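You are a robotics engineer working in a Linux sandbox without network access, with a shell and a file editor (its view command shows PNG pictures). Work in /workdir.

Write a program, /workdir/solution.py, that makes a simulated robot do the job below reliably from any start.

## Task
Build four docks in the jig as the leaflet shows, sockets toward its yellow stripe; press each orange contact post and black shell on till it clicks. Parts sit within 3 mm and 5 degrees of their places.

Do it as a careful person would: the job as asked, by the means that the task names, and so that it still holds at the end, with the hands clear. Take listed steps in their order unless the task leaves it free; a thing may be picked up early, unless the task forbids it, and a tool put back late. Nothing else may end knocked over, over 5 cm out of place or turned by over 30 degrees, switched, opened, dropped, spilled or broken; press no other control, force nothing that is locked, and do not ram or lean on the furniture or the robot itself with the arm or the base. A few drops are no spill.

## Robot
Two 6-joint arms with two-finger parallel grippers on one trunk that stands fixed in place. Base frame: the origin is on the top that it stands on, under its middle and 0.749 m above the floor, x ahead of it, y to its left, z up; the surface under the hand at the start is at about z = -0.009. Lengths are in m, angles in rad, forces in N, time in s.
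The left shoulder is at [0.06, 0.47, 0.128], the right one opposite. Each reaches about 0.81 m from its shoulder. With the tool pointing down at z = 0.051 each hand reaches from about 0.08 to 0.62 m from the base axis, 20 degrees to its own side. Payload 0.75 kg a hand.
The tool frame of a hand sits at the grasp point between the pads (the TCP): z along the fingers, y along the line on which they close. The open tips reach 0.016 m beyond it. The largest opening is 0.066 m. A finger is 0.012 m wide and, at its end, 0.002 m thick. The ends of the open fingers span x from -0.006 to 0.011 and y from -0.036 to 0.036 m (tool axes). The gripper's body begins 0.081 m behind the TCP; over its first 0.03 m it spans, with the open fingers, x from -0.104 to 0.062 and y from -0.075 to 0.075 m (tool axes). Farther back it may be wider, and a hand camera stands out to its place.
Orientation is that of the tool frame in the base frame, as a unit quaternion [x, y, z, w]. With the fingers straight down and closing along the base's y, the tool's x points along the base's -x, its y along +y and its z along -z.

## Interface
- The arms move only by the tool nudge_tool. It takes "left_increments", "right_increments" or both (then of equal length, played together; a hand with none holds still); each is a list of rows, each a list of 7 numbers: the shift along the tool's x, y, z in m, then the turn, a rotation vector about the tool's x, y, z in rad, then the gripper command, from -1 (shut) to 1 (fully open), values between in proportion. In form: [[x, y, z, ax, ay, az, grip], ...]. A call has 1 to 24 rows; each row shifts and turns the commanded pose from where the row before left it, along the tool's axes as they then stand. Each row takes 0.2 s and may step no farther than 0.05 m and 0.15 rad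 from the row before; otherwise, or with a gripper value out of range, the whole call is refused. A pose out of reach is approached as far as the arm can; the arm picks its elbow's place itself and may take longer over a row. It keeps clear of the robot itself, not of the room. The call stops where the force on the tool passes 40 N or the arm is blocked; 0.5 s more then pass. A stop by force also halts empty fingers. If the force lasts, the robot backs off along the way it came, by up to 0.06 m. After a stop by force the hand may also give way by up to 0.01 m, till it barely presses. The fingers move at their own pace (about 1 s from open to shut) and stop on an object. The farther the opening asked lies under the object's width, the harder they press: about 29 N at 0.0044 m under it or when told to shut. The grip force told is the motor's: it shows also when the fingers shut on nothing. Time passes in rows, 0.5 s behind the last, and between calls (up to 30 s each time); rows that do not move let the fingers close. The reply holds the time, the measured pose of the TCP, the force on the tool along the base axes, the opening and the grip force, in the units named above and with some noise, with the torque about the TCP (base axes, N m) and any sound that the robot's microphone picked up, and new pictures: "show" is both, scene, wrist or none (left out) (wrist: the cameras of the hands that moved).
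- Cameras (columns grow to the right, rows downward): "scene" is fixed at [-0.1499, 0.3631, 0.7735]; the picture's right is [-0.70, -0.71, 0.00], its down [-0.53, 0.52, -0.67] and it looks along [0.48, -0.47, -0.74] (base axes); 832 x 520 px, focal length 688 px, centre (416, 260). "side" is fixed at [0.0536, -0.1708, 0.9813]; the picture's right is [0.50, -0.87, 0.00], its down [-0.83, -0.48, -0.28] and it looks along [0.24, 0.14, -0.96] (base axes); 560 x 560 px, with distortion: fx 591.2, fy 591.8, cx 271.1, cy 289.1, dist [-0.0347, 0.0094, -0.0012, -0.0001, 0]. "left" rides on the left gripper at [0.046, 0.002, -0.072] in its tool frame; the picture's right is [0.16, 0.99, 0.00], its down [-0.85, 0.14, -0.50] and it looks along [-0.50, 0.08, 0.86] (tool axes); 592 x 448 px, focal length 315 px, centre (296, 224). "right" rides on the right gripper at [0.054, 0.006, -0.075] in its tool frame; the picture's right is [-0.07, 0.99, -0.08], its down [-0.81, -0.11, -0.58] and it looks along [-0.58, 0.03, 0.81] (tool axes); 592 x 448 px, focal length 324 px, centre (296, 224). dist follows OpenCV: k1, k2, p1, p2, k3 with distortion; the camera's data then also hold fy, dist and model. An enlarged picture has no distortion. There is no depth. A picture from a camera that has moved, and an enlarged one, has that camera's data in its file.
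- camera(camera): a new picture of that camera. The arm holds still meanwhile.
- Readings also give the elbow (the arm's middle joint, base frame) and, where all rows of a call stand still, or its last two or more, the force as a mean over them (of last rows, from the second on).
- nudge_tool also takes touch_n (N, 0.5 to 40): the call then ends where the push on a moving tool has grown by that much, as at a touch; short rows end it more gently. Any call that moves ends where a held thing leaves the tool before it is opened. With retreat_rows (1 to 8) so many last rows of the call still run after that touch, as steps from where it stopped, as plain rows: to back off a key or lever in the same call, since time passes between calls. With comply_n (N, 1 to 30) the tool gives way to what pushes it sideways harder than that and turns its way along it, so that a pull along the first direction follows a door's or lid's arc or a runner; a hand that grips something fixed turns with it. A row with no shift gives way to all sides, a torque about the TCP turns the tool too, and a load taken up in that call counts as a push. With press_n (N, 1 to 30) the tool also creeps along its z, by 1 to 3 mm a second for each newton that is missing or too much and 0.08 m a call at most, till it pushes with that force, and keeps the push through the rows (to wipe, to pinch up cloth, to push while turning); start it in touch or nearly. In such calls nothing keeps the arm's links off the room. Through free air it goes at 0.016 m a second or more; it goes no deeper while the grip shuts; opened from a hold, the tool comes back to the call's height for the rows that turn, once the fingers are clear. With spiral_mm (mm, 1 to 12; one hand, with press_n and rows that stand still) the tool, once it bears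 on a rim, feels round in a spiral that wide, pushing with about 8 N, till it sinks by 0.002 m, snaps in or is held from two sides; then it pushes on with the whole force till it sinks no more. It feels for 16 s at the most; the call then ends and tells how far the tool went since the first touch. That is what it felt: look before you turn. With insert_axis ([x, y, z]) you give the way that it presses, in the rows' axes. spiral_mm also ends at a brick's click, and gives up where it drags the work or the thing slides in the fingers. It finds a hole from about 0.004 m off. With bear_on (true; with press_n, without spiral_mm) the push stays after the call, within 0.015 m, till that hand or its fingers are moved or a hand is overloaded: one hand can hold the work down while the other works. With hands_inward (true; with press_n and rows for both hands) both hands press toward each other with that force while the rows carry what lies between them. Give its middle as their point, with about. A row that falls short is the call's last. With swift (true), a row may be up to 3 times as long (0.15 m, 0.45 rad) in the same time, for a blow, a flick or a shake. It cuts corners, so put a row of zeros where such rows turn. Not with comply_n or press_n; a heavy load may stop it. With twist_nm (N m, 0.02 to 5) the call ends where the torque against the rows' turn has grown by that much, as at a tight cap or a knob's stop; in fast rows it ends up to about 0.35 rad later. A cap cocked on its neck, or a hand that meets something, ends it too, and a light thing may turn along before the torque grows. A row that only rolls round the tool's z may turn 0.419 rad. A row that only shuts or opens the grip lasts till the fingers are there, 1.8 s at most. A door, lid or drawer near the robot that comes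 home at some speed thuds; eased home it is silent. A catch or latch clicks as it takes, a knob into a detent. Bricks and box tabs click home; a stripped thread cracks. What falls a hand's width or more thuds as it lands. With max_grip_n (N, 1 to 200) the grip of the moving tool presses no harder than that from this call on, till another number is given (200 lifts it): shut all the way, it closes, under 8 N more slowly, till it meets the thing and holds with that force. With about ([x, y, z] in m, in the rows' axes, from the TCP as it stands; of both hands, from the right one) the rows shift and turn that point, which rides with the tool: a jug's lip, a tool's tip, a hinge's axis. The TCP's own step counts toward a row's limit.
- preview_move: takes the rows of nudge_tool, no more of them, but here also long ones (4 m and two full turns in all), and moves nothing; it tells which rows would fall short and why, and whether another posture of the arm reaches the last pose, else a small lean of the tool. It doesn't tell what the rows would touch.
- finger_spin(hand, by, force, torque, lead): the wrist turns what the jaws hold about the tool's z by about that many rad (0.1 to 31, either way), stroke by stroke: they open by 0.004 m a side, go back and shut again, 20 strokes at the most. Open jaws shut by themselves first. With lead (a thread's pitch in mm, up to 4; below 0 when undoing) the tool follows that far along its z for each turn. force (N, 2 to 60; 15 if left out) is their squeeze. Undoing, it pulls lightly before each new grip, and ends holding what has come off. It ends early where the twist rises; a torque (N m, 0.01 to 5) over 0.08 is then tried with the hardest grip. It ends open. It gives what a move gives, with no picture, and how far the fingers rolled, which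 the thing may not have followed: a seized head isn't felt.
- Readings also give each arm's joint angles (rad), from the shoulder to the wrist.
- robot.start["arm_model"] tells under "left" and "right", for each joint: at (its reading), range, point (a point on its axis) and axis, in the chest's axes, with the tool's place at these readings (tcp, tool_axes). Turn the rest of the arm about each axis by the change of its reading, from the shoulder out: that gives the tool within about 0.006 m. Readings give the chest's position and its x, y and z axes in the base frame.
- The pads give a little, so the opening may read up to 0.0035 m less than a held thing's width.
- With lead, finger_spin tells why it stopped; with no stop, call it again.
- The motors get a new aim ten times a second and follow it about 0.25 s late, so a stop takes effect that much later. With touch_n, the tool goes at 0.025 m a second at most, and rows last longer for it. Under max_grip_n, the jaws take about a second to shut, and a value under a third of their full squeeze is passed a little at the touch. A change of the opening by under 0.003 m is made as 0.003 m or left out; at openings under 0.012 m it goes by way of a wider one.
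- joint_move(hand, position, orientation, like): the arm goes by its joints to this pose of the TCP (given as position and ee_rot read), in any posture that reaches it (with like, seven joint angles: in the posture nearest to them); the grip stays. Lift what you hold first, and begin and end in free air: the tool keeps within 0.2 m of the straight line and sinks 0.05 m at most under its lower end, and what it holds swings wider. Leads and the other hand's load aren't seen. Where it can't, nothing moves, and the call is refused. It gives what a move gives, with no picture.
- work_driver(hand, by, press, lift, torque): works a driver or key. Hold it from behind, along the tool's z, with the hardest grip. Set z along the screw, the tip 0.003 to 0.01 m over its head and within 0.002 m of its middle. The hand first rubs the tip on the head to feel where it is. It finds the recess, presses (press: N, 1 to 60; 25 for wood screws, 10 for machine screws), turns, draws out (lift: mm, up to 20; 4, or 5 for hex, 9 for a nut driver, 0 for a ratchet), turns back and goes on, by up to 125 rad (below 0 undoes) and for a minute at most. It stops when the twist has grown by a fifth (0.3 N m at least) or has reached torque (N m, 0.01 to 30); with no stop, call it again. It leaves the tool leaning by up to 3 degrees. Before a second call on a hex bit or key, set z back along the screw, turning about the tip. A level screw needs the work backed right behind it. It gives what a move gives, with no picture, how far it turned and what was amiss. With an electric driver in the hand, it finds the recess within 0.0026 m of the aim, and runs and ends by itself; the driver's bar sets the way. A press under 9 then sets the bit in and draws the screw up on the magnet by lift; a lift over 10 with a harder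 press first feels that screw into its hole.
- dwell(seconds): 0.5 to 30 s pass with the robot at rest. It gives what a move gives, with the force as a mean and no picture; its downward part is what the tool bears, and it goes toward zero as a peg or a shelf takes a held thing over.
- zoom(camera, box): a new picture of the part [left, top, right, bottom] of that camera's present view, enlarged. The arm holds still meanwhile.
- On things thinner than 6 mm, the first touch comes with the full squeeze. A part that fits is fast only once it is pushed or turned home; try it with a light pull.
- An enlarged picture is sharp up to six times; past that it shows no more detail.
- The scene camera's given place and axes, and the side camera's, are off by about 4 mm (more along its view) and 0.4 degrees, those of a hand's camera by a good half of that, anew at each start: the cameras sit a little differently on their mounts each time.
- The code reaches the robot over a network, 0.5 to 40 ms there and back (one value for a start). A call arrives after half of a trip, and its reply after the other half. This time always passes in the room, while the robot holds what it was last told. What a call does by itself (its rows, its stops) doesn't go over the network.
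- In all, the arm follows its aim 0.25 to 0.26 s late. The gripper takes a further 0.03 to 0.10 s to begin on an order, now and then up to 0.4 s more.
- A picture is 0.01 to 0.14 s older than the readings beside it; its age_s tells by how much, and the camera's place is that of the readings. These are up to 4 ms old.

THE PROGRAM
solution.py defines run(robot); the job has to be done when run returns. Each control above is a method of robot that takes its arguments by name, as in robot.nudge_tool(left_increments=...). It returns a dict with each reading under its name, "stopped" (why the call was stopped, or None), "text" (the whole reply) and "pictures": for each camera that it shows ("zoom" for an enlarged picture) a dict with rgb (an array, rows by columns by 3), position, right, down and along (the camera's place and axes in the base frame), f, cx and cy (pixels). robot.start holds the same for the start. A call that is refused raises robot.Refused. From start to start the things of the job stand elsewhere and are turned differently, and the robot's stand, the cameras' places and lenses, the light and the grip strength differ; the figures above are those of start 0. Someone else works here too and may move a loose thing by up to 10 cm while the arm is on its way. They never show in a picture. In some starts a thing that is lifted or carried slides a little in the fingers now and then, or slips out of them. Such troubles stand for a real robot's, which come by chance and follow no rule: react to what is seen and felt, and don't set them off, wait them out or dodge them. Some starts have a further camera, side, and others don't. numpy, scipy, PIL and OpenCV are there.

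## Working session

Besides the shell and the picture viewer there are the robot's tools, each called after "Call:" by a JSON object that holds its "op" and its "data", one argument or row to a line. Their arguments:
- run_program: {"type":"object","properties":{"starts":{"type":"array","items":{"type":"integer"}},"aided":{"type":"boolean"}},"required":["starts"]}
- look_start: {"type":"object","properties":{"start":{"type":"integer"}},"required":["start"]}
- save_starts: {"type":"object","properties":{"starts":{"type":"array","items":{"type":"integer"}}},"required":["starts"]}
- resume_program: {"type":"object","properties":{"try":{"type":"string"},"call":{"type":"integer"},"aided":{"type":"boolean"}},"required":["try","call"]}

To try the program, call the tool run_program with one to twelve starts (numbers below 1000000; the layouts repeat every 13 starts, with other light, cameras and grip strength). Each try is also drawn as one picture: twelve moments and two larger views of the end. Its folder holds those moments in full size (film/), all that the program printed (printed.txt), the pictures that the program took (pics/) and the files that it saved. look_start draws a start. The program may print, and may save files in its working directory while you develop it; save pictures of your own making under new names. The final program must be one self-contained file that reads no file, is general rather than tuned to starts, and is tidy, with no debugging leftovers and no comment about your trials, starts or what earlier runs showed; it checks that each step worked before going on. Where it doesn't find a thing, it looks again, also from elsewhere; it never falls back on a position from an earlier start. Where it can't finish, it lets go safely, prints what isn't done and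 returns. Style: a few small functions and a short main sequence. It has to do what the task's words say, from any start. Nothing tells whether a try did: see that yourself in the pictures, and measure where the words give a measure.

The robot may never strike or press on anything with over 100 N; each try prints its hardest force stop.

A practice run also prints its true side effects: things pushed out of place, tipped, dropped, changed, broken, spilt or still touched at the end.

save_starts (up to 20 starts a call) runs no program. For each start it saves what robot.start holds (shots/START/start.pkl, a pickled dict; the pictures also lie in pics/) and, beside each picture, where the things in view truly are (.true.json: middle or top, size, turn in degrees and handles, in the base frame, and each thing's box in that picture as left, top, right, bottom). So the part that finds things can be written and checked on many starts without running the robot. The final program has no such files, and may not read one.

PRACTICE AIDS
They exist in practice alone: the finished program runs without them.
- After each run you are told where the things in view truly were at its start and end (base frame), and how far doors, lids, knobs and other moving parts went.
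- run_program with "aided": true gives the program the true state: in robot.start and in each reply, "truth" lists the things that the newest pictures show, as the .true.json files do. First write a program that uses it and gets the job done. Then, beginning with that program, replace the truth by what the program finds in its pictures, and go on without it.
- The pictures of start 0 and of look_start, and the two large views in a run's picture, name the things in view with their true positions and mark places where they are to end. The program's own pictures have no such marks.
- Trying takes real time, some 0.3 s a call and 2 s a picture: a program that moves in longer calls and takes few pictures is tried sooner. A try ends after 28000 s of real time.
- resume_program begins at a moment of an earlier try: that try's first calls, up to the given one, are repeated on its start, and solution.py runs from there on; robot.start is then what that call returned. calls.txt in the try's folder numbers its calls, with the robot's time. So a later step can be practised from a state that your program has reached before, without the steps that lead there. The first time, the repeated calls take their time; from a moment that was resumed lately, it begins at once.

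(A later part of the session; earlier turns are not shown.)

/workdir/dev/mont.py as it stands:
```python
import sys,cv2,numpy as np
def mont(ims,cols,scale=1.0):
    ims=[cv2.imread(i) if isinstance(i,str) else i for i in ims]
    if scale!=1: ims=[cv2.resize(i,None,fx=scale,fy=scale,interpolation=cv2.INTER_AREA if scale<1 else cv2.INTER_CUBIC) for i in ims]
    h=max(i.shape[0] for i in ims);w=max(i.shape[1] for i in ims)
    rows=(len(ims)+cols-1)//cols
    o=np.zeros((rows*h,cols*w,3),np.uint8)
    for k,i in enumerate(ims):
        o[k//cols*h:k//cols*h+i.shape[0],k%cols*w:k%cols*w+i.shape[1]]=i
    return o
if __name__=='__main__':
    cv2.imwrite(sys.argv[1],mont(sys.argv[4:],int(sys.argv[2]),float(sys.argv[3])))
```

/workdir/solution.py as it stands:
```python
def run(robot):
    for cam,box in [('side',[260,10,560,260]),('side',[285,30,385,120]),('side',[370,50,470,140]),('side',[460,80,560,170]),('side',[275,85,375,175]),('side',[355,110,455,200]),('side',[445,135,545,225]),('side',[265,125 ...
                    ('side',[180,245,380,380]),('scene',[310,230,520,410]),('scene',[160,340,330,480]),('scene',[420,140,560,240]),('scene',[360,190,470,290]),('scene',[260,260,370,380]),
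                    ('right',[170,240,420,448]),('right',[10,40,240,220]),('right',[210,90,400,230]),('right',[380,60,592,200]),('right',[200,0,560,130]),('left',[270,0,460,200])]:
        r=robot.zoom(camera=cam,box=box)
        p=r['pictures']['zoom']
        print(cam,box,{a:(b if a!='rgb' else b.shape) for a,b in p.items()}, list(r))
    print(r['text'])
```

View /tmp/a.png

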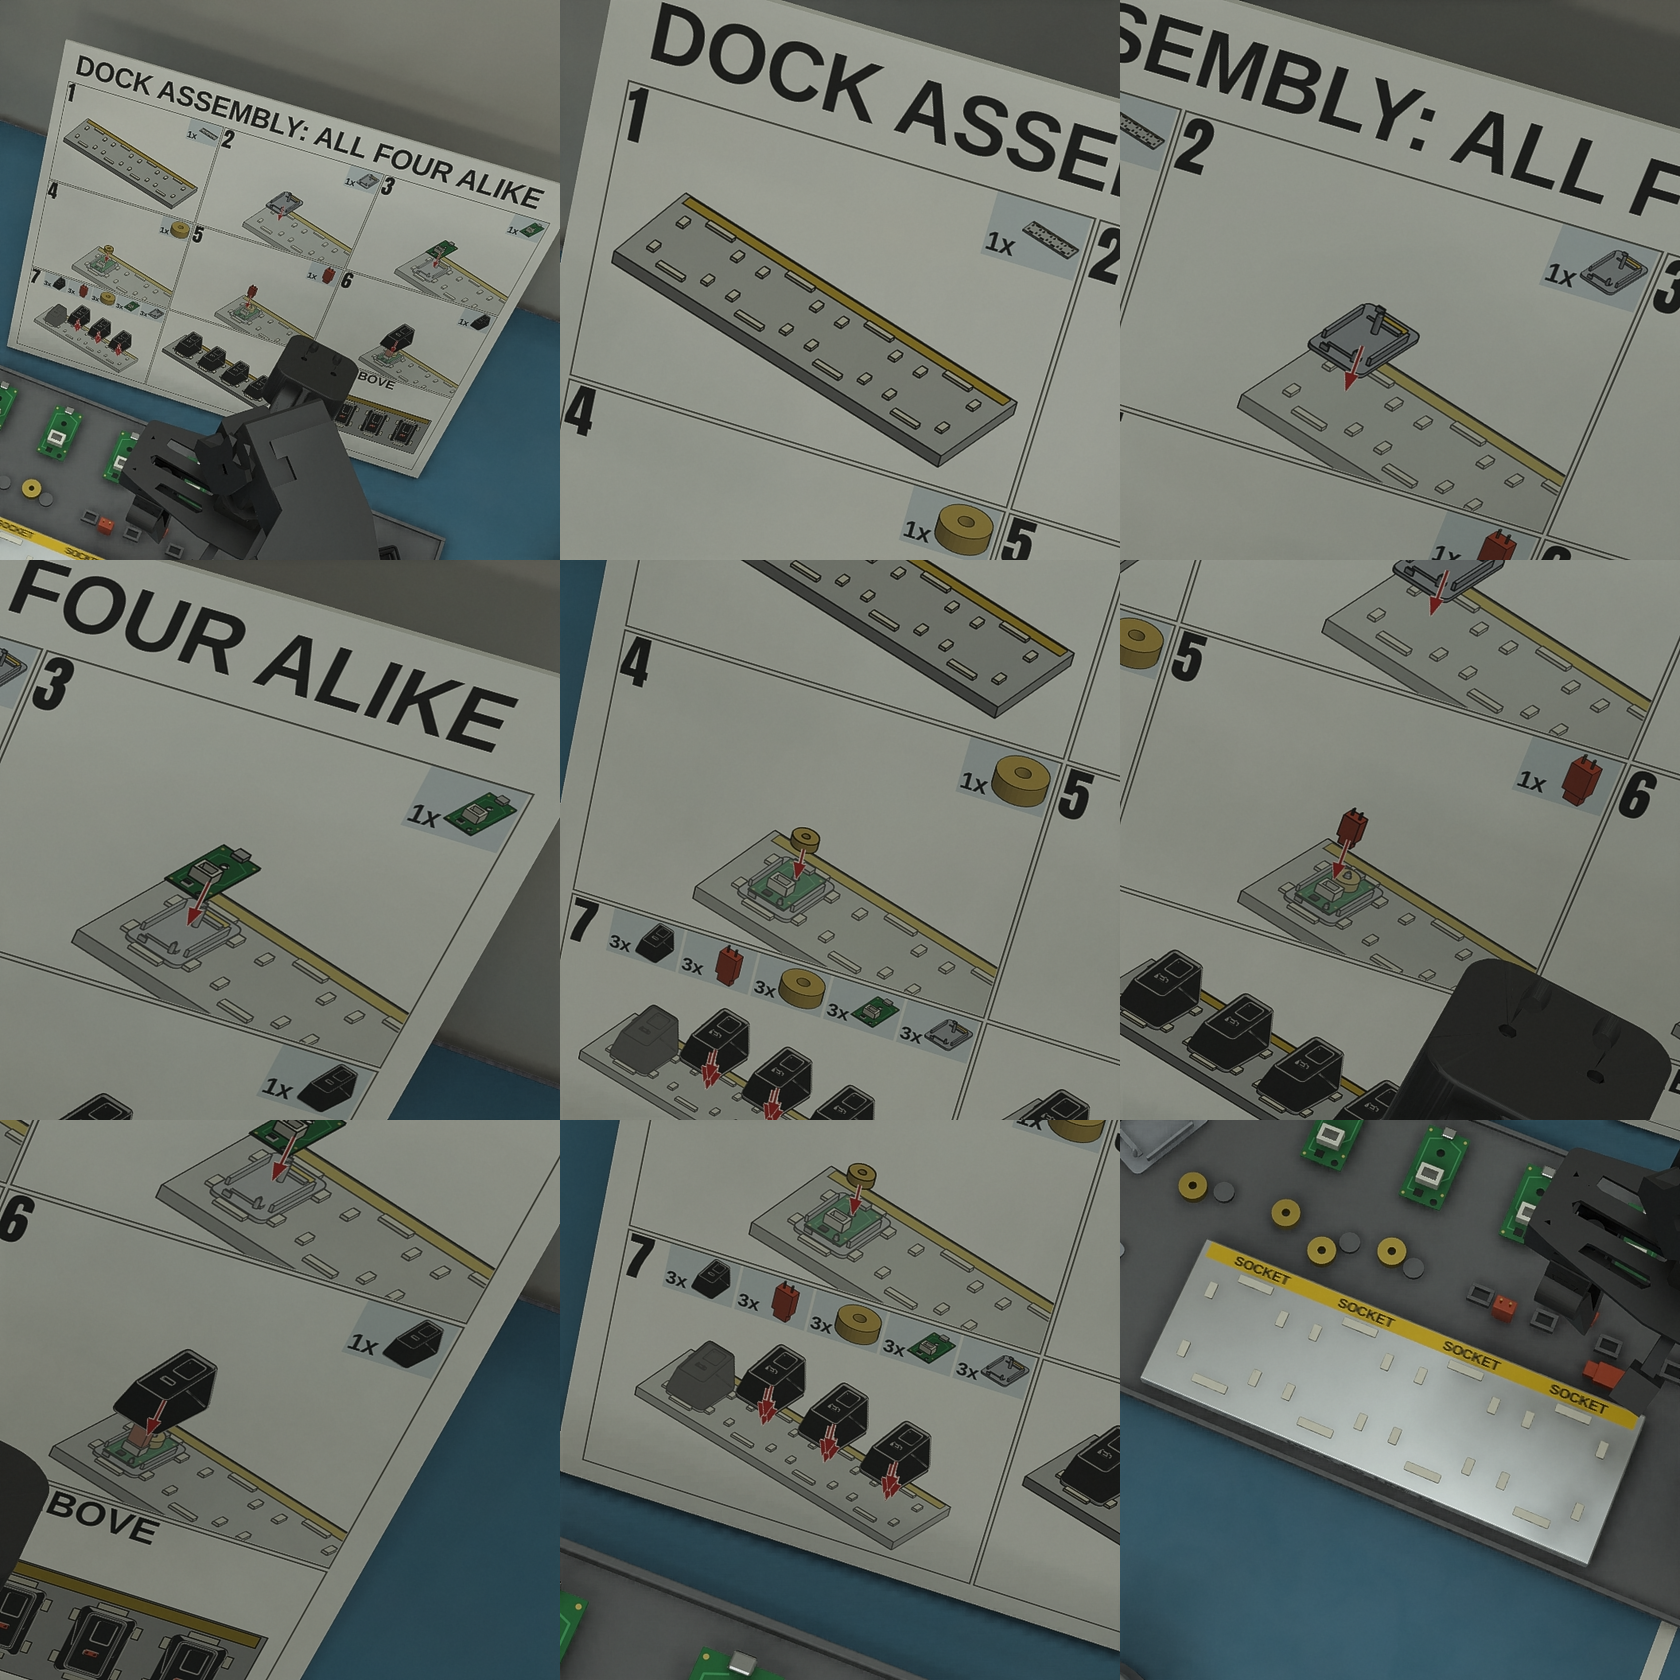

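```bash
cd /workdir; python3 dev/mont.py /tmp/a.png 2 1 runs/003_start0/pics/01{1,2,3,4}_zoom.png;python3 dev/mont.py /tmp/b.png 3 1 runs/003_start0/pics/0{15,16,17,18,19,20}_zoom.png
python3 - <<'E'
import json,glob
for s in range(20):
    seen={}
    for f in glob.glob(f'shots/{s}/pics/*.true.json'):
        for t in json.load(open(f))['things']:
            seen[(t['name'],tuple(t['centre']))]=t
    print('start',s)
    for n in sorted(set(k[0] for k in seen)):
        ts=[t for k,t in seen.items() if k[0]==n]
        print('  ',n[:7],ts[0]['size'] if s<3 else '',' | '.join('%d %d %d y%d t%d'%(*[round(1000*c) for c in t['centre']],t['yaw'],t['tilt']) for t in ts))
    if s==14:break
E
```

```text
start 0
   base pl [0.041, 0.062, 0.019] 250 165 6 y-108 t0 | 276 243 6 y-29 t0 | 354 167 6 y-109 t0 | 369 239 6 y-66 t0
   circuit [0.028, 0.054, 0.01] 410 63 8 y-83 t0 | 418 -5 8 y-83 t0 | 426 -73 8 y-83 t0 | 435 -141 8 y-83 t0
   contact [0.013, 0.009, 0.032] 354 -90 13 y96 t0 | 380 -126 1 y176 t90
   dock sh [0.042, 0.063, 0.041] 315 -267 17 y-49 t0 | 302 -343 17 y90 t0
   ring we [0.018, 0.018, 0.008] 330 122 0 y-154 t0 | 342 61 4 y-83 t0 | 333 29 0 y-47 t0 | 355 -9 0 y-35 t0
start 1
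   base pl [0.041, 0.062, 0.019] 248 194 13 y-99 t0 | 253 291 13 y132 t0 | 366 195 13 y-152 t0 | 395 271 13 y147 t0
   circuit [0.028, 0.054, 0.01] 399 103 15 y-87 t0 | 403 35 15 y-87 t0 | 401 -31 15 y-122 t0 | 410 -101 15 y-87 t0
   contact [0.013, 0.008, 0.032] 324 -11 8 y-97 t90 | 354 -59 20 y86 t0
   dock sh [0.042, 0.062, 0.041] 266 -223 24 y81 t0 | 276 -308 24 y-113 t0
   ring we [0.018, 0.018, 0.008] 330 149 11 y-87 t0 | 332 105 11 y-87 t0 | 348 49 7 y-50 t0 | 337 19 11 y-87 t0
start 2
   base pl [0.041, 0.061, 0.019] 288 128 12 y-174 t0 | 266 221 12 y64 t0 | 369 146 12 y-59 t0 | 395 221 12 y-16 t0
   circuit [0.028, 0.053, 0.01] 423 42 14 y-84 t0 | 430 -25 14 y-84 t0 | 438 -92 14 y-84 t0 | 445 -159 14 y-84 t0
   contact [0.013, 0.008, 0.032] 353 -83 7 y-174 t90 | 364 -137 18 y91 t0
   dock sh [0.041, 0.062, 0.041] 334 -285 23 y-101 t0 | 300 -358 23 y-57 t0
   ring we [0.018, 0.018, 0.008] 342 93 9 y4 t15 | 351 58 6 y129 t0 | 361 -2 10 y-84 t0 | 366 -45 10 y-84 t0
start 3
   base pl  300 172 9 y-120 t0 | 349 355 4 y6 t0 | 380 178 9 y-137 t0 | 443 231 9 y75 t0
   circuit  414 47 12 y-101 t0 | 401 -21 12 y-101 t0 | 389 -89 12 y-101 t0 | 376 -157 12 y-101 t0
   contact  307 -57 16 y-113 t0 | 325 -170 4 y-128 t90
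   dock sh  218 -231 21 y3 t0 | 197 -320 21 y-61 t0
   ring we  342 102 4 y-10 t0 | 348 65 8 y-101 t0 | 340 21 8 y-101 t0 | 347 -8 4 y37 t0
start 4
   base pl  266 182 9 y6 t0 | 285 253 9 y-117 t0 | 364 136 9 y-107 t0 | 374 226 9 y-130 t0
   circuit  376 40 12 y-105 t0 | 359 -26 12 y-105 t0 | 342 -92 12 y-105 t0 | 325 -159 12 y-105 t0
   contact  284 -54 16 y-88 t0 | 272 -95 16 y67 t0
   dock sh  153 -242 20 y58 t0 | 113 -310 20 y158 t0
   ring we  323 104 7 y-105 t0 | 328 70 4 y-77 t0 | 301 20 7 y-105 t0 | 291 -22 7 y-105 t0
start 5
   base pl  269 197 12 y-88 t0 | 253 277 12 y-112 t0 | 380 203 12 y-134 t0 | 331 300 12 y-57 t0
   circuit  416 105 15 y-83 t0 | 426 34 15 y-83 t0 | 435 -37 15 y-83 t0 | 444 -108 15 y-83 t0
   contact  383 -21 7 y8 t90 | 405 -155 7 y-154 t90
   dock sh  304 -254 24 y85 t0 | 370 -319 24 y-119 t0
   ring we  355 141 6 y121 t0 | 332 120 6 y108 t0 | 352 57 10 y-83 t0 | 357 11 10 y-83 t0
start 6
   base pl  188 191 13 y-148 t0 | 209 252 13 y-109 t0 | 268 154 13 y-6 t0 | 335 225 13 y40 t0
   circuit  316 45 15 y-97 t0 | 308 -21 15 y-97 t0 | 301 -87 15 y-97 t0 | 293 -153 15 y-97 t0
   contact  258 -67 8 y141 t90 | 197 -204 8 y132 t90
   dock sh  133 -259 23 y-93 t0 | 178 -336 23 y-15 t0
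   ring we  268 92 7 y-16 t0 | 239 39 7 y-140 t0 | 246 -190 7 y-175 t0 | 231 -14 7 y176 t0
start 7
   base pl  263 230 7 y118 t0 | 239 457 1 y-144 t0 | 341 252 7 y180 t0 | 389 323 7 y-84 t0
   circuit  393 143 9 y-86 t0 | 399 73 9 y-86 t0 | 404 3 9 y-86 t0 | 409 -67 9 y-86 t0
   contact  307 177 2 y62 t90 | 354 -65 2 y-150 t90
   dock sh  284 -181 18 y-53 t0 | 288 -265 18 y178 t0
   ring we  344 190 1 y167 t0 | 324 143 5 y-86 t0 | 327 99 5 y-86 t0 | 343 -24 5 y111 t30
start 8
   base pl  295 168 15 y142 t0 | 333 240 15 y175 t0 | 383 150 15 y-70 t0 | 432 230 15 y-48 t0
   circuit  426 40 17 y-97 t0 | 418 -30 17 y-97 t0 | 410 -99 17 y-97 t0 | 402 -168 17 y-97 t0
   contact  359 -74 10 y-141 t90 | 327 -132 21 y71 t0
   dock sh  245 -263 26 y151 t0 | 223 -354 26 y78 t0
   ring we  364 98 13 y-97 t0 | 369 40 9 y151 t0 | 344 24 9 y-62 t0 | 349 -35 13 y-97 t0
start 9
   base pl  219 169 7 y31 t0 | 220 258 7 y-97 t0 | 311 161 7 y119 t0 | 319 265 7 y-83 t0
   circuit  351 68 9 y-90 t0 | 344 4 9 y-56 t0 | 350 -69 9 y-90 t0 | 362 -142 9 y59 t0
   contact  295 -117 2 y-82 t90 | 298 -91 2 y158 t90
   dock sh  214 -247 18 y86 t0 | 212 -324 18 y-8 t0
   ring we  294 103 1 y60 t0 | 283 74 5 y-90 t0 | 283 31 5 y-90 t0 | 286 -28 1 y46 t0
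start 10
   base pl  226 179 10 y-29 t0 | 253 270 10 y-72 t0 | 306 207 10 y127 t0 | 360 313 12 y120 t4
   circuit  374 110 12 y119 t0 | 393 42 12 y-72 t0 | 403 -25 12 y-81 t0 | 413 -91 12 y-81 t0
   contact  342 -207 5 y-128 t90 | 327 -2 5 y-137 t90
   dock sh  275 -209 21 y-31 t0 | 290 -299 21 y103 t0
   ring we  335 148 5 y173 t0 | 305 116 5 y-95 t0 | 323 61 8 y-81 t0 | 340 34 5 y109 t0
start 11
   base pl  276 203 11 y-118 t0 | 272 280 11 y-96 t0 | 365 200 11 y143 t0 | 412 274 11 y170 t0
   circuit  405 93 13 y-93 t0 | 401 25 13 y-93 t0 | 397 -53 13 y114 t0 | 393 -113 13 y-93 t0
   contact  161 -191 0 y-20 t90 | 309 -79 18 y-100 t0
   dock sh  248 -226 22 y48 t0 | 220 -300 22 y111 t0
   ring we  348 132 5 y168 t0 | 338 103 9 y-93 t0 | 335 59 9 y-93 t0 | 332 15 9 y-93 t0
start 12
   base pl  186 202 15 y104 t0 | 185 285 15 y-119 t0 | 316 229 15 y-100 t0 | 320 332 15 y33 t0
   circuit  366 128 18 y-77 t0 | 381 59 18 y-77 t0 | 397 -11 18 y-77 t0 | 412 -80 18 y-77 t0
   contact  312 -30 10 y-165 t90 | 389 -147 10 y-29 t90
   dock sh  281 -224 27 y-61 t0 | 285 -310 27 y96 t0
   ring we  286 163 13 y-77 t0 | 302 134 9 y129 t0 | 315 87 9 y-109 t0 | 316 30 13 y-77 t0
start 13
   base pl  250 165 6 y-108 t0 | 276 243 6 y-29 t0 | 354 167 6 y-109 t0 | 369 239 6 y-66 t0
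   circuit  410 63 8 y-83 t0 | 418 -5 8 y-83 t0 | 426 -73 8 y-83 t0 | 435 -140 8 y-83 t0
   contact  354 -89 13 y96 t0 | 380 -125 1 y177 t90
   dock sh  315 -267 17 y-49 t0 | 302 -343 17 y90 t0
   ring we  330 122 0 y-154 t0 | 342 61 4 y-83 t0 | 333 29 0 y-47 t0 | 355 -9 0 y-35 t0
start 14
   base pl  248 194 13 y-99 t0 | 253 291 13 y132 t0 | 366 195 13 y-152 t0 | 395 271 13 y147 t0
   circuit  399 103 15 y-87 t0 | 403 35 15 y-87 t0 | 401 -31 15 y-122 t0 | 410 -101 15 y-87 t0
   contact  324 -11 8 y-97 t90 | 354 -59 20 y86 t0
   dock sh  266 -223 24 y81 t0 | 276 -308 24 y-113 t0
   ring we  330 149 11 y-87 t0 | 332 105 11 y-87 t0 | 348 49 7 y-50 t0 | 337 19 11 y-87 t0
```

View /tmp/a.png

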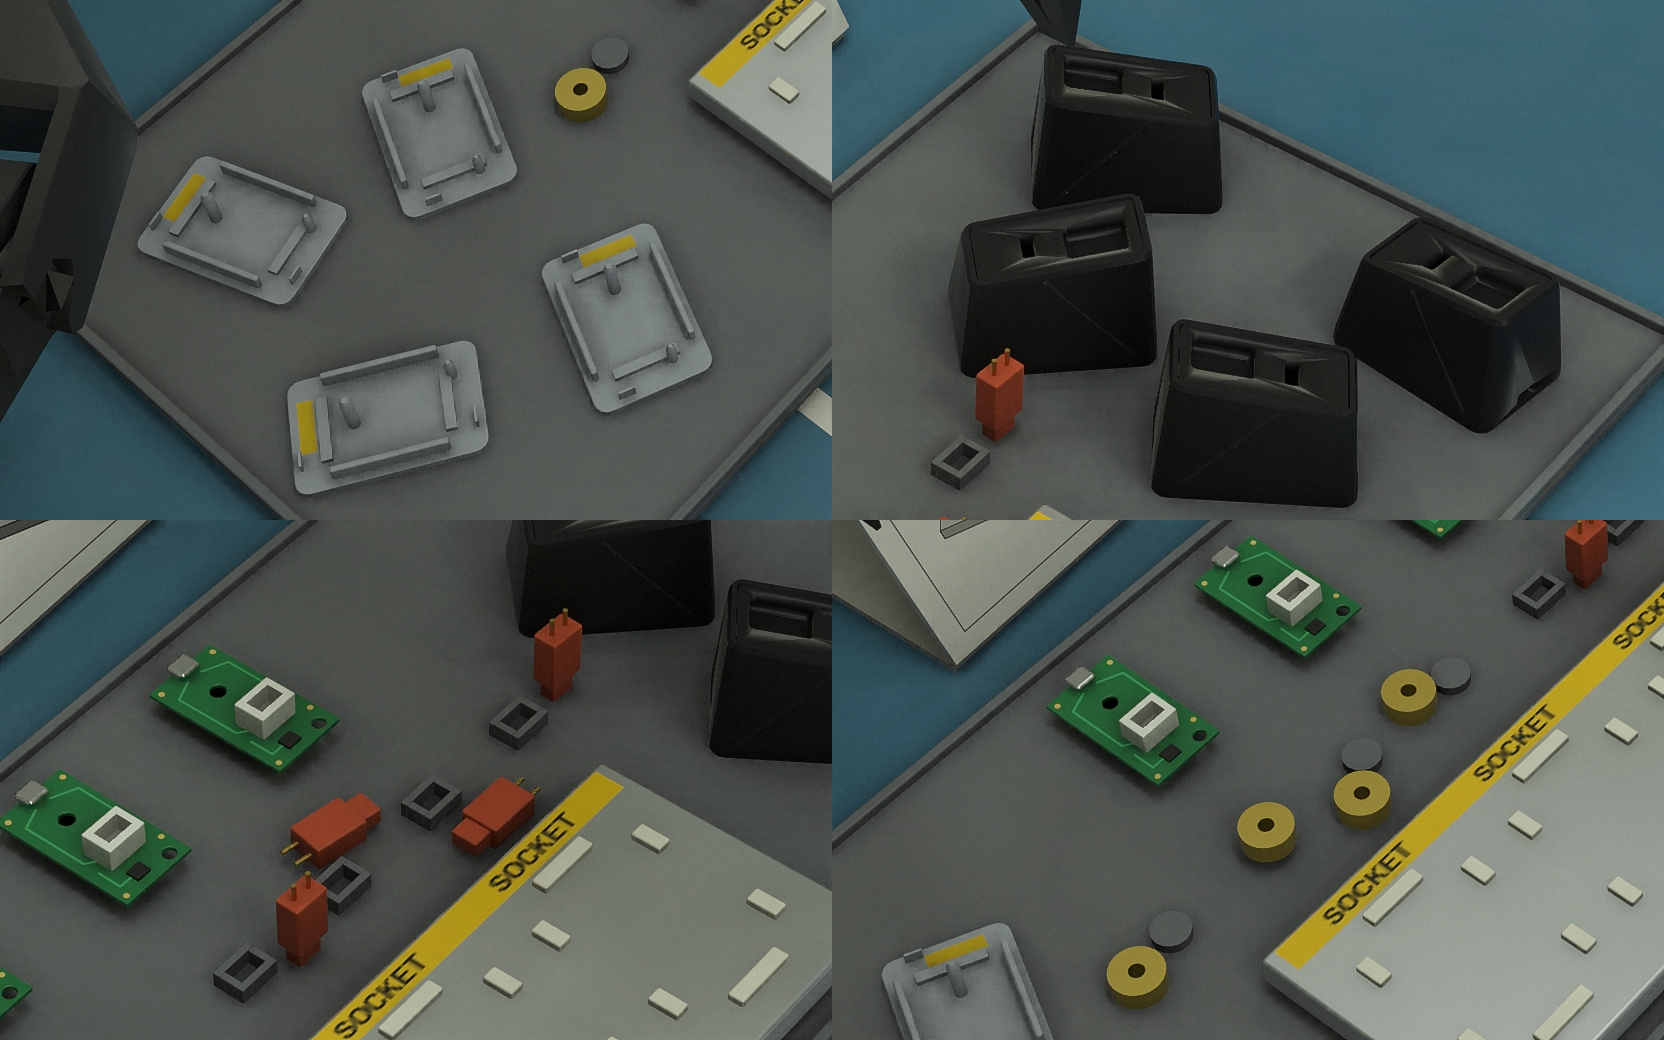

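View /tmp/b.png

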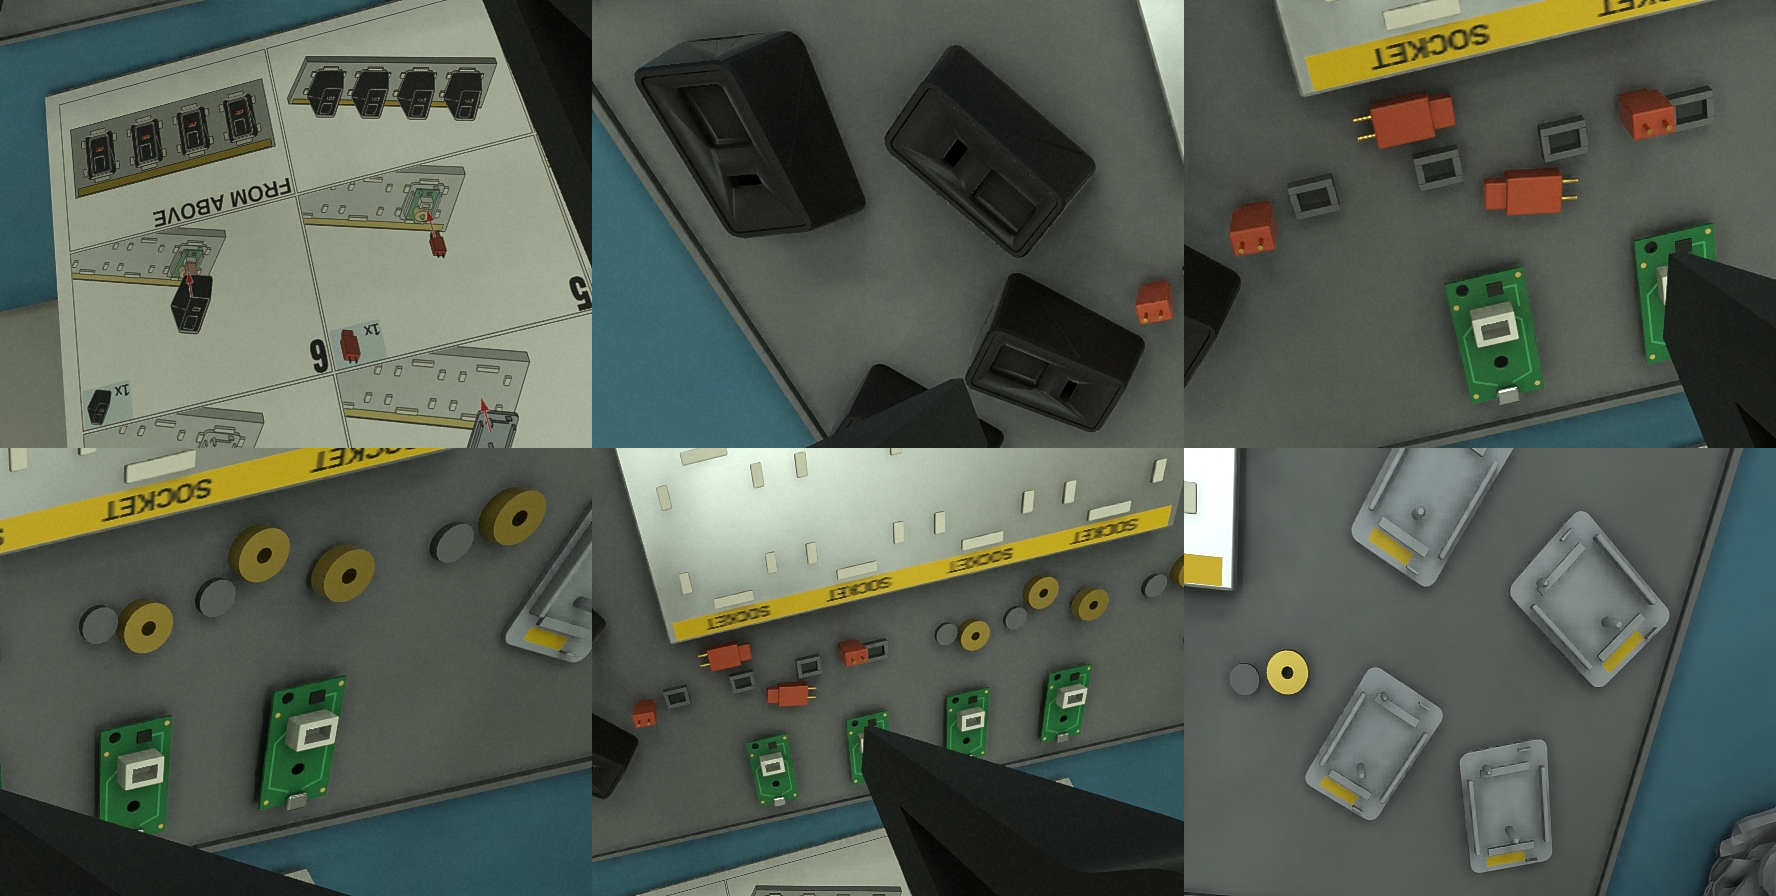

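```bash
cd /workdir; cat > dev/probe_head.py <<'E'
import numpy as np, pickle, time, os, sys
from scipy.spatial.transform import Rotation as Rot
np.set_printoptions(precision=2,suppress=True,linewidth=200)
LOG=[]
def pose(R,p):
    T=np.eye(4);T[:3,:3]=R;T[:3,3]=p;return T
DOWN=np.diag([-1.,1,-1])
def down(p,yaw=0,pitch=0,roll=0):
    return pose(Rot.from_euler('ZYX',[yaw,pitch,roll],degrees=True).as_matrix()@DOWN,p)
def read(r,h): return pose(Rot.from_quat(r[h+'_ee_rot']).as_matrix(),r[h+'_position'])
def diff(A,B): return np.r_[(A[:3,3]-B[:3,3])*1e3,np.degrees(Rot.from_matrix(A[:3,:3]@B[:3,:3].T).as_rotvec())]
class Arm:
    def __init__(s,robot,h):
        s.robot=robot;s.h=h;s.r=robot.start;s.cmd=read(s.r,h);s.g=1
    def rows(s,T,step=.03,n=None):
        d=diff(T,s.cmd)
        n=n or max(1,int(np.ceil(max(np.linalg.norm(d[:3])/1e3/step,np.radians(np.linalg.norm(d[3:]))/.12))))
        out=[];C=s.cmd
        for i in range(1,n+1):
            N=pose(Rot.from_rotvec(np.radians(d[3:])*i/n).as_matrix()@s.cmd[:3,:3],s.cmd[:3,3]+d[:3]/1e3*i/n)
            D=np.linalg.inv(C)@N;C=N
            out.append([*map(float,D[:3,3]),*map(float,Rot.from_matrix(D[:3,:3]).as_rotvec()),s.g])
        s.cmd=T
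        return out
    def go(s,T,step=.03,hold=0,tag='',quiet=False,**kw):
        rows=s.rows(T,step)+[[0]*6+[s.g]]*hold
        return s.send(rows,tag,quiet,**kw)
    def send(s,rows,tag='',quiet=False,**kw):
        t=time.time()
        for i in range(0,len(rows),24):
            s.r=s.robot.nudge_tool(**{s.h+'_increments':rows[i:i+24]},**kw)
        s.T=read(s.r,s.h)
        LOG.append(dict(kind='move',h=s.h,tag=tag,cmd=s.cmd.copy(),r={k:v for k,v in s.r.items() if k!='pictures'}))
        if not quiet: print(s.h[0],tag,'t',s.r['time'],'real %.1f'%(time.time()-t),'pos',s.T[:3,3]*1e3,'err',diff(s.T,s.cmd),'F',s.r[s.h+'_wrist_force'],'w',s.r[s.h+'_width'],s.r['stopped'] or '')
        return s.r
    def shift(s,d,**kw):
        T=s.cmd.copy();T[:3,3]+=d;return s.go(T,**kw)
    def pic(s,tag='',box=None,cam=None):
        cam=cam or s.h
        t=time.time()
        r=s.robot.camera(camera=cam) if box is None else s.robot.zoom(camera=cam,box=[int(b) for b in box])
        p=list(r['pictures'].values())[0]
        LOG.append(dict(kind='pic',h=s.h,cam=cam,box=box,tag=tag,p=p,truth=r.get('truth'),r={k:v for k,v in s.r.items() if k!='pictures'},real=time.time()-t))
        return p
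    def zoom_at(s,cam,X,z,tag=''):
        p=s.robot.start['pictures'][cam];H,W=p['rgb'].shape[:2]
        C=pose(np.c_[p['right'],p['down'],p['along']],p['position'])
        if cam==s.h: C=read(s.r,s.h)@np.linalg.inv(read(s.robot.start,s.h))@C
        q=C[:3,:3].T@(np.array(X)-C[:3,3]);u=p['f']*q[0]/q[2]+p['cx'];v=p['f']*q[1]/q[2]+p['cy']
        u=np.clip(u,W/z/2,W-W/z/2);v=np.clip(v,H/z/2,H-H/z/2)
        return s.pic(tag,[u-W/z/2,v-H/z/2,u+W/z/2,v+H/z/2],cam)
def run(robot):
    try: main(robot)
    finally: pickle.dump(dict(start=robot.start,log=LOG),open('log.pkl','wb'))
E
cat dev/probe_head.py - > solution.py <<'E'
def main(robot):
    print(os.getcwd())
    L=Arm(robot,'left');R=Arm(robot,'right')
    R.go(down([.25,-.35,.25]),tag='park')
    L.go(down([.28,0.02,.2]),tag='hi');L.pic('hi')
    print(L.r['text'])
    for i in range(3): L.shift([0,0,0],tag='zero')
    L.go(down([.28,0.02,.09]),tag='lo');L.pic('lo')
    for i in range(2): L.shift([0,0,0],tag='zero')
    for ax in range(3):
        for sg in [1]*8+[-1]*12:
            d=np.zeros(3);d[ax]=sg*.001;L.shift(d,tag='s%d%+d'%(ax,sg))
    for g in (1,0,-1):
        L.g=g;L.shift([0,0,0],tag='g');L.pic('g%d'%g)
        L.zoom_at('scene',L.T[:3,3]+[0,0,.04],4,'g%d'%g)
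    print([round(l['real'],1) for l in LOG if l['kind']=='pic'])
    print(robot.preview_move(left_increments=[[0,0,0,0,0,3.0,1]])['text'])
    print(robot.preview_move(left_increments=[[0,0,0,0,0,-3.0,1]])['text'])
E
```

```text
(no output)
```

Call:
{"op": "run_program", "data": {
  "starts": [0],
  "aided": true
}}

```text
start 0: the program ran to its end; ended at 55 s after 81 calls; force stops 0; side effects: none; picture: runs/004_start0/film.png
truly, at the start (base frame, m): base plate middle [0.25, 0.165, 0.006], turned -108.0 degrees; circuit board middle [0.41, 0.063, 0.008], turned -83.0 degrees; ring weight middle [0.33, 0.122, 0.0], turned -154.0 degrees; base plate middle [0.276, 0.243, 0.006], turned -29.0 degrees; circuit board middle [0.418, -0.005, 0.008], turned -83.0 degrees; ring weight middle [0.342, 0.061, 0.004], turned -83.0 degrees; base plate middle [0.354, 0.167, 0.006], turned -109.0 degrees; circuit board middle [0.426, -0.073, 0.008], turned -83.0 degrees; ring weight middle [0.333, 0.029, 0.0], turned -47.0 degrees; base plate middle [0.369, 0.239, 0.006], turned -66.0 degrees; circuit board middle [0.435, -0.141, 0.008], turned -83.0 degrees; ring weight middle [0.355, -0.009, 0.0], turned -35.0 degrees; contact post middle [0.354, -0.09, 0.013], turned 96.0 degrees; dock shell middle [0.315, -0.267, 0.017], turned -49.0 degrees; contact post middle [0.38, -0.126, 0.001], turned 176.0 degrees; dock shell middle [0.302, -0.343, 0.017], turned 90.0 degrees
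truly, at the end (base frame, m): base plate middle [0.25, 0.165, 0.006], turned -108.0 degrees; circuit board middle [0.41, 0.063, 0.008], turned -83.0 degrees; ring weight middle [0.33, 0.122, 0.0], turned -154.0 degrees; base plate middle [0.276, 0.243, 0.006], turned -29.0 degrees; circuit board middle [0.418, -0.005, 0.008], turned -83.0 degrees; ring weight middle [0.342, 0.061, 0.004], turned -83.0 degrees; base plate middle [0.354, 0.167, 0.006], turned -109.0 degrees; circuit board middle [0.426, -0.073, 0.008], turned -83.0 degrees; ring weight middle [0.333, 0.029, 0.0], turned -47.0 degrees; base plate middle [0.369, 0.239, 0.006], turned -66.0 degrees; circuit board middle [0.435, -0.141, 0.008], turned -83.0 degrees; ring weight middle [0.355, -0.009, 0.0], turned -35.0 degrees; contact post middle [0.354, -0.09, 0.013], turned 96.0 degrees; dock shell middle [0.315, -0.267, 0.017], turned -49.0 degrees; contact post middle [0.38, -0.126, 0.001], turned 176.0 degrees; dock shell middle [0.302, -0.343, 0.017], turned 90.0 degrees
0.11 -0.11 -0.23] F [-1.8, 3.5, -1.7] w 0.066 
l s2+1 t 41.3 real 0.5 pos [276.9  18.2  94.6] err [ 0.9   2.2  -0.4   0.23  0.   -0.23] F [-3.0, 4.7, -1.4] w 0.066 
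l s2+1 t 42.0 real 0.6 pos [276.5  18.2  95.6] err [ 0.5   2.2  -0.4   0.34  0.   -0.23] F [-3.1, 5.8, -0.8] w 0.066 
l s2+1 t 42.8 real 0.5 pos [276.6  18.1  96.2] err [ 0.6   2.1  -0.8   0.34  0.   -0.23] F [-2.2, 6.7, -0.6] w 0.066 
l s2+1 t 43.5 real 0.4 pos [276.6  18.1  96.5] err [ 0.6   2.1  -1.5   0.34  0.   -0.23] F [-2.9, 6.3, -2.5] w 0.066 
l s2-1 t 44.2 real 0.4 pos [276.6  18.1  96.6] err [ 0.6   2.1  -0.4   0.34  0.   -0.23] F [-3.8, 6.6, -2.9] w 0.066 
l s2-1 t 44.9 real 0.5 pos [276.6  18.1  96.6] err [ 0.6   2.1   0.6   0.34  0.   -0.23] F [-1.4, 4.8, -1.6] w 0.066 
l s2-1 t 45.7 real 0.5 pos [276.5  18.   96.6] err [ 0.5   2.    1.6   0.34  0.   -0.23] F [-2.4, 4.2, -1.2] w 0.066 
l s2-1 t 46.4 real 0.5 pos [276.5  18.   96.6] err [ 0.5   2.    2.6   0.34  0.   -0.23] F [-1.6, 4.9, -0.9] w 0.066 
l s2-1 t 47.1 real 0.6 pos [276.4  17.7  96.6] err [ 0.4   1.7   3.6   0.23 -0.11 -0.23] F [-1.4, 2.9, 0.3] w 0.066 
l s2-1 t 47.9 real 0.5 pos [276.6  17.3  96.6] err [ 0.6   1.3   4.6   0.11 -0.11 -0.23] F [-1.6, 2.4, 0.4] w 0.066 
l s2-1 t 48.6 real 0.5 pos [277.   16.4  96.1] err [ 1.    0.4   5.1  -0.11 -0.23 -0.23] F [-0.5, 2.8, 0.4] w 0.066 
l s2-1 t 49.3 real 0.5 pos [277.1  16.1  96.1] err [ 1.1   0.1   6.1  -0.23 -0.34 -0.23] F [-0.4, -0.4, 2.1] w 0.066 
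l s2-1 t 50.0 real 0.5 pos [277.4  15.8  95.7] err [ 1.4  -0.2   6.7  -0.34 -0.34 -0.23] F [-0.4, -0.7, 2.2] w 0.066 
l s2-1 t 50.8 real 0.5 pos [277.6  15.4  95.4] err [ 1.6  -0.6   7.4  -0.46 -0.34 -0.23] F [0.8, -1.3, 2.0] w 0.066 
l s2-1 t 51.5 real 0.5 pos [277.7  15.1  94.1] err [ 1.7  -0.9   7.1  -0.46 -0.34 -0.23] F [0.4, -1.1, 2.5] w 0.066 
l s2-1 t 52.2 real 0.7 pos [277.7  15.   94. ] err [ 1.7  -1.    8.   -0.46 -0.34 -0.23] F [1.0, -0.6, 3.6] w 0.066 
l g t 53.0 real 0.5 pos [277.7  15.   94. ] err [ 1.7  -1.    8.   -0.46 -0.34 -0.23] F [0.3, -1.0, 2.3] w 0.066 
l g t 54.2 real 0.7 pos [277.8  15.2  92.8] err [ 1.8  -0.8   6.8  -0.34 -0.34 -0.23] F [1.7, -0.7, 1.3] w 0.0331 
l g t 55.4 real 0.7 pos [277.8  15.5  92.4] err [ 1.8  -0.5   6.4  -0.34 -0.46 -0.11] F [1.3, -1.8, 2.7] w 0.0 
[0.4, 0.4, 0.4, 0.6, 0.4, 0.6, 0.4, 0.6]
every row is in reach
left hand would fall short: row 1 (row 1: joint 6 at its end (1 is at the shoulder); short by 0.002 m and 1.065 rad; another posture of the arm reaches the last pose)
```

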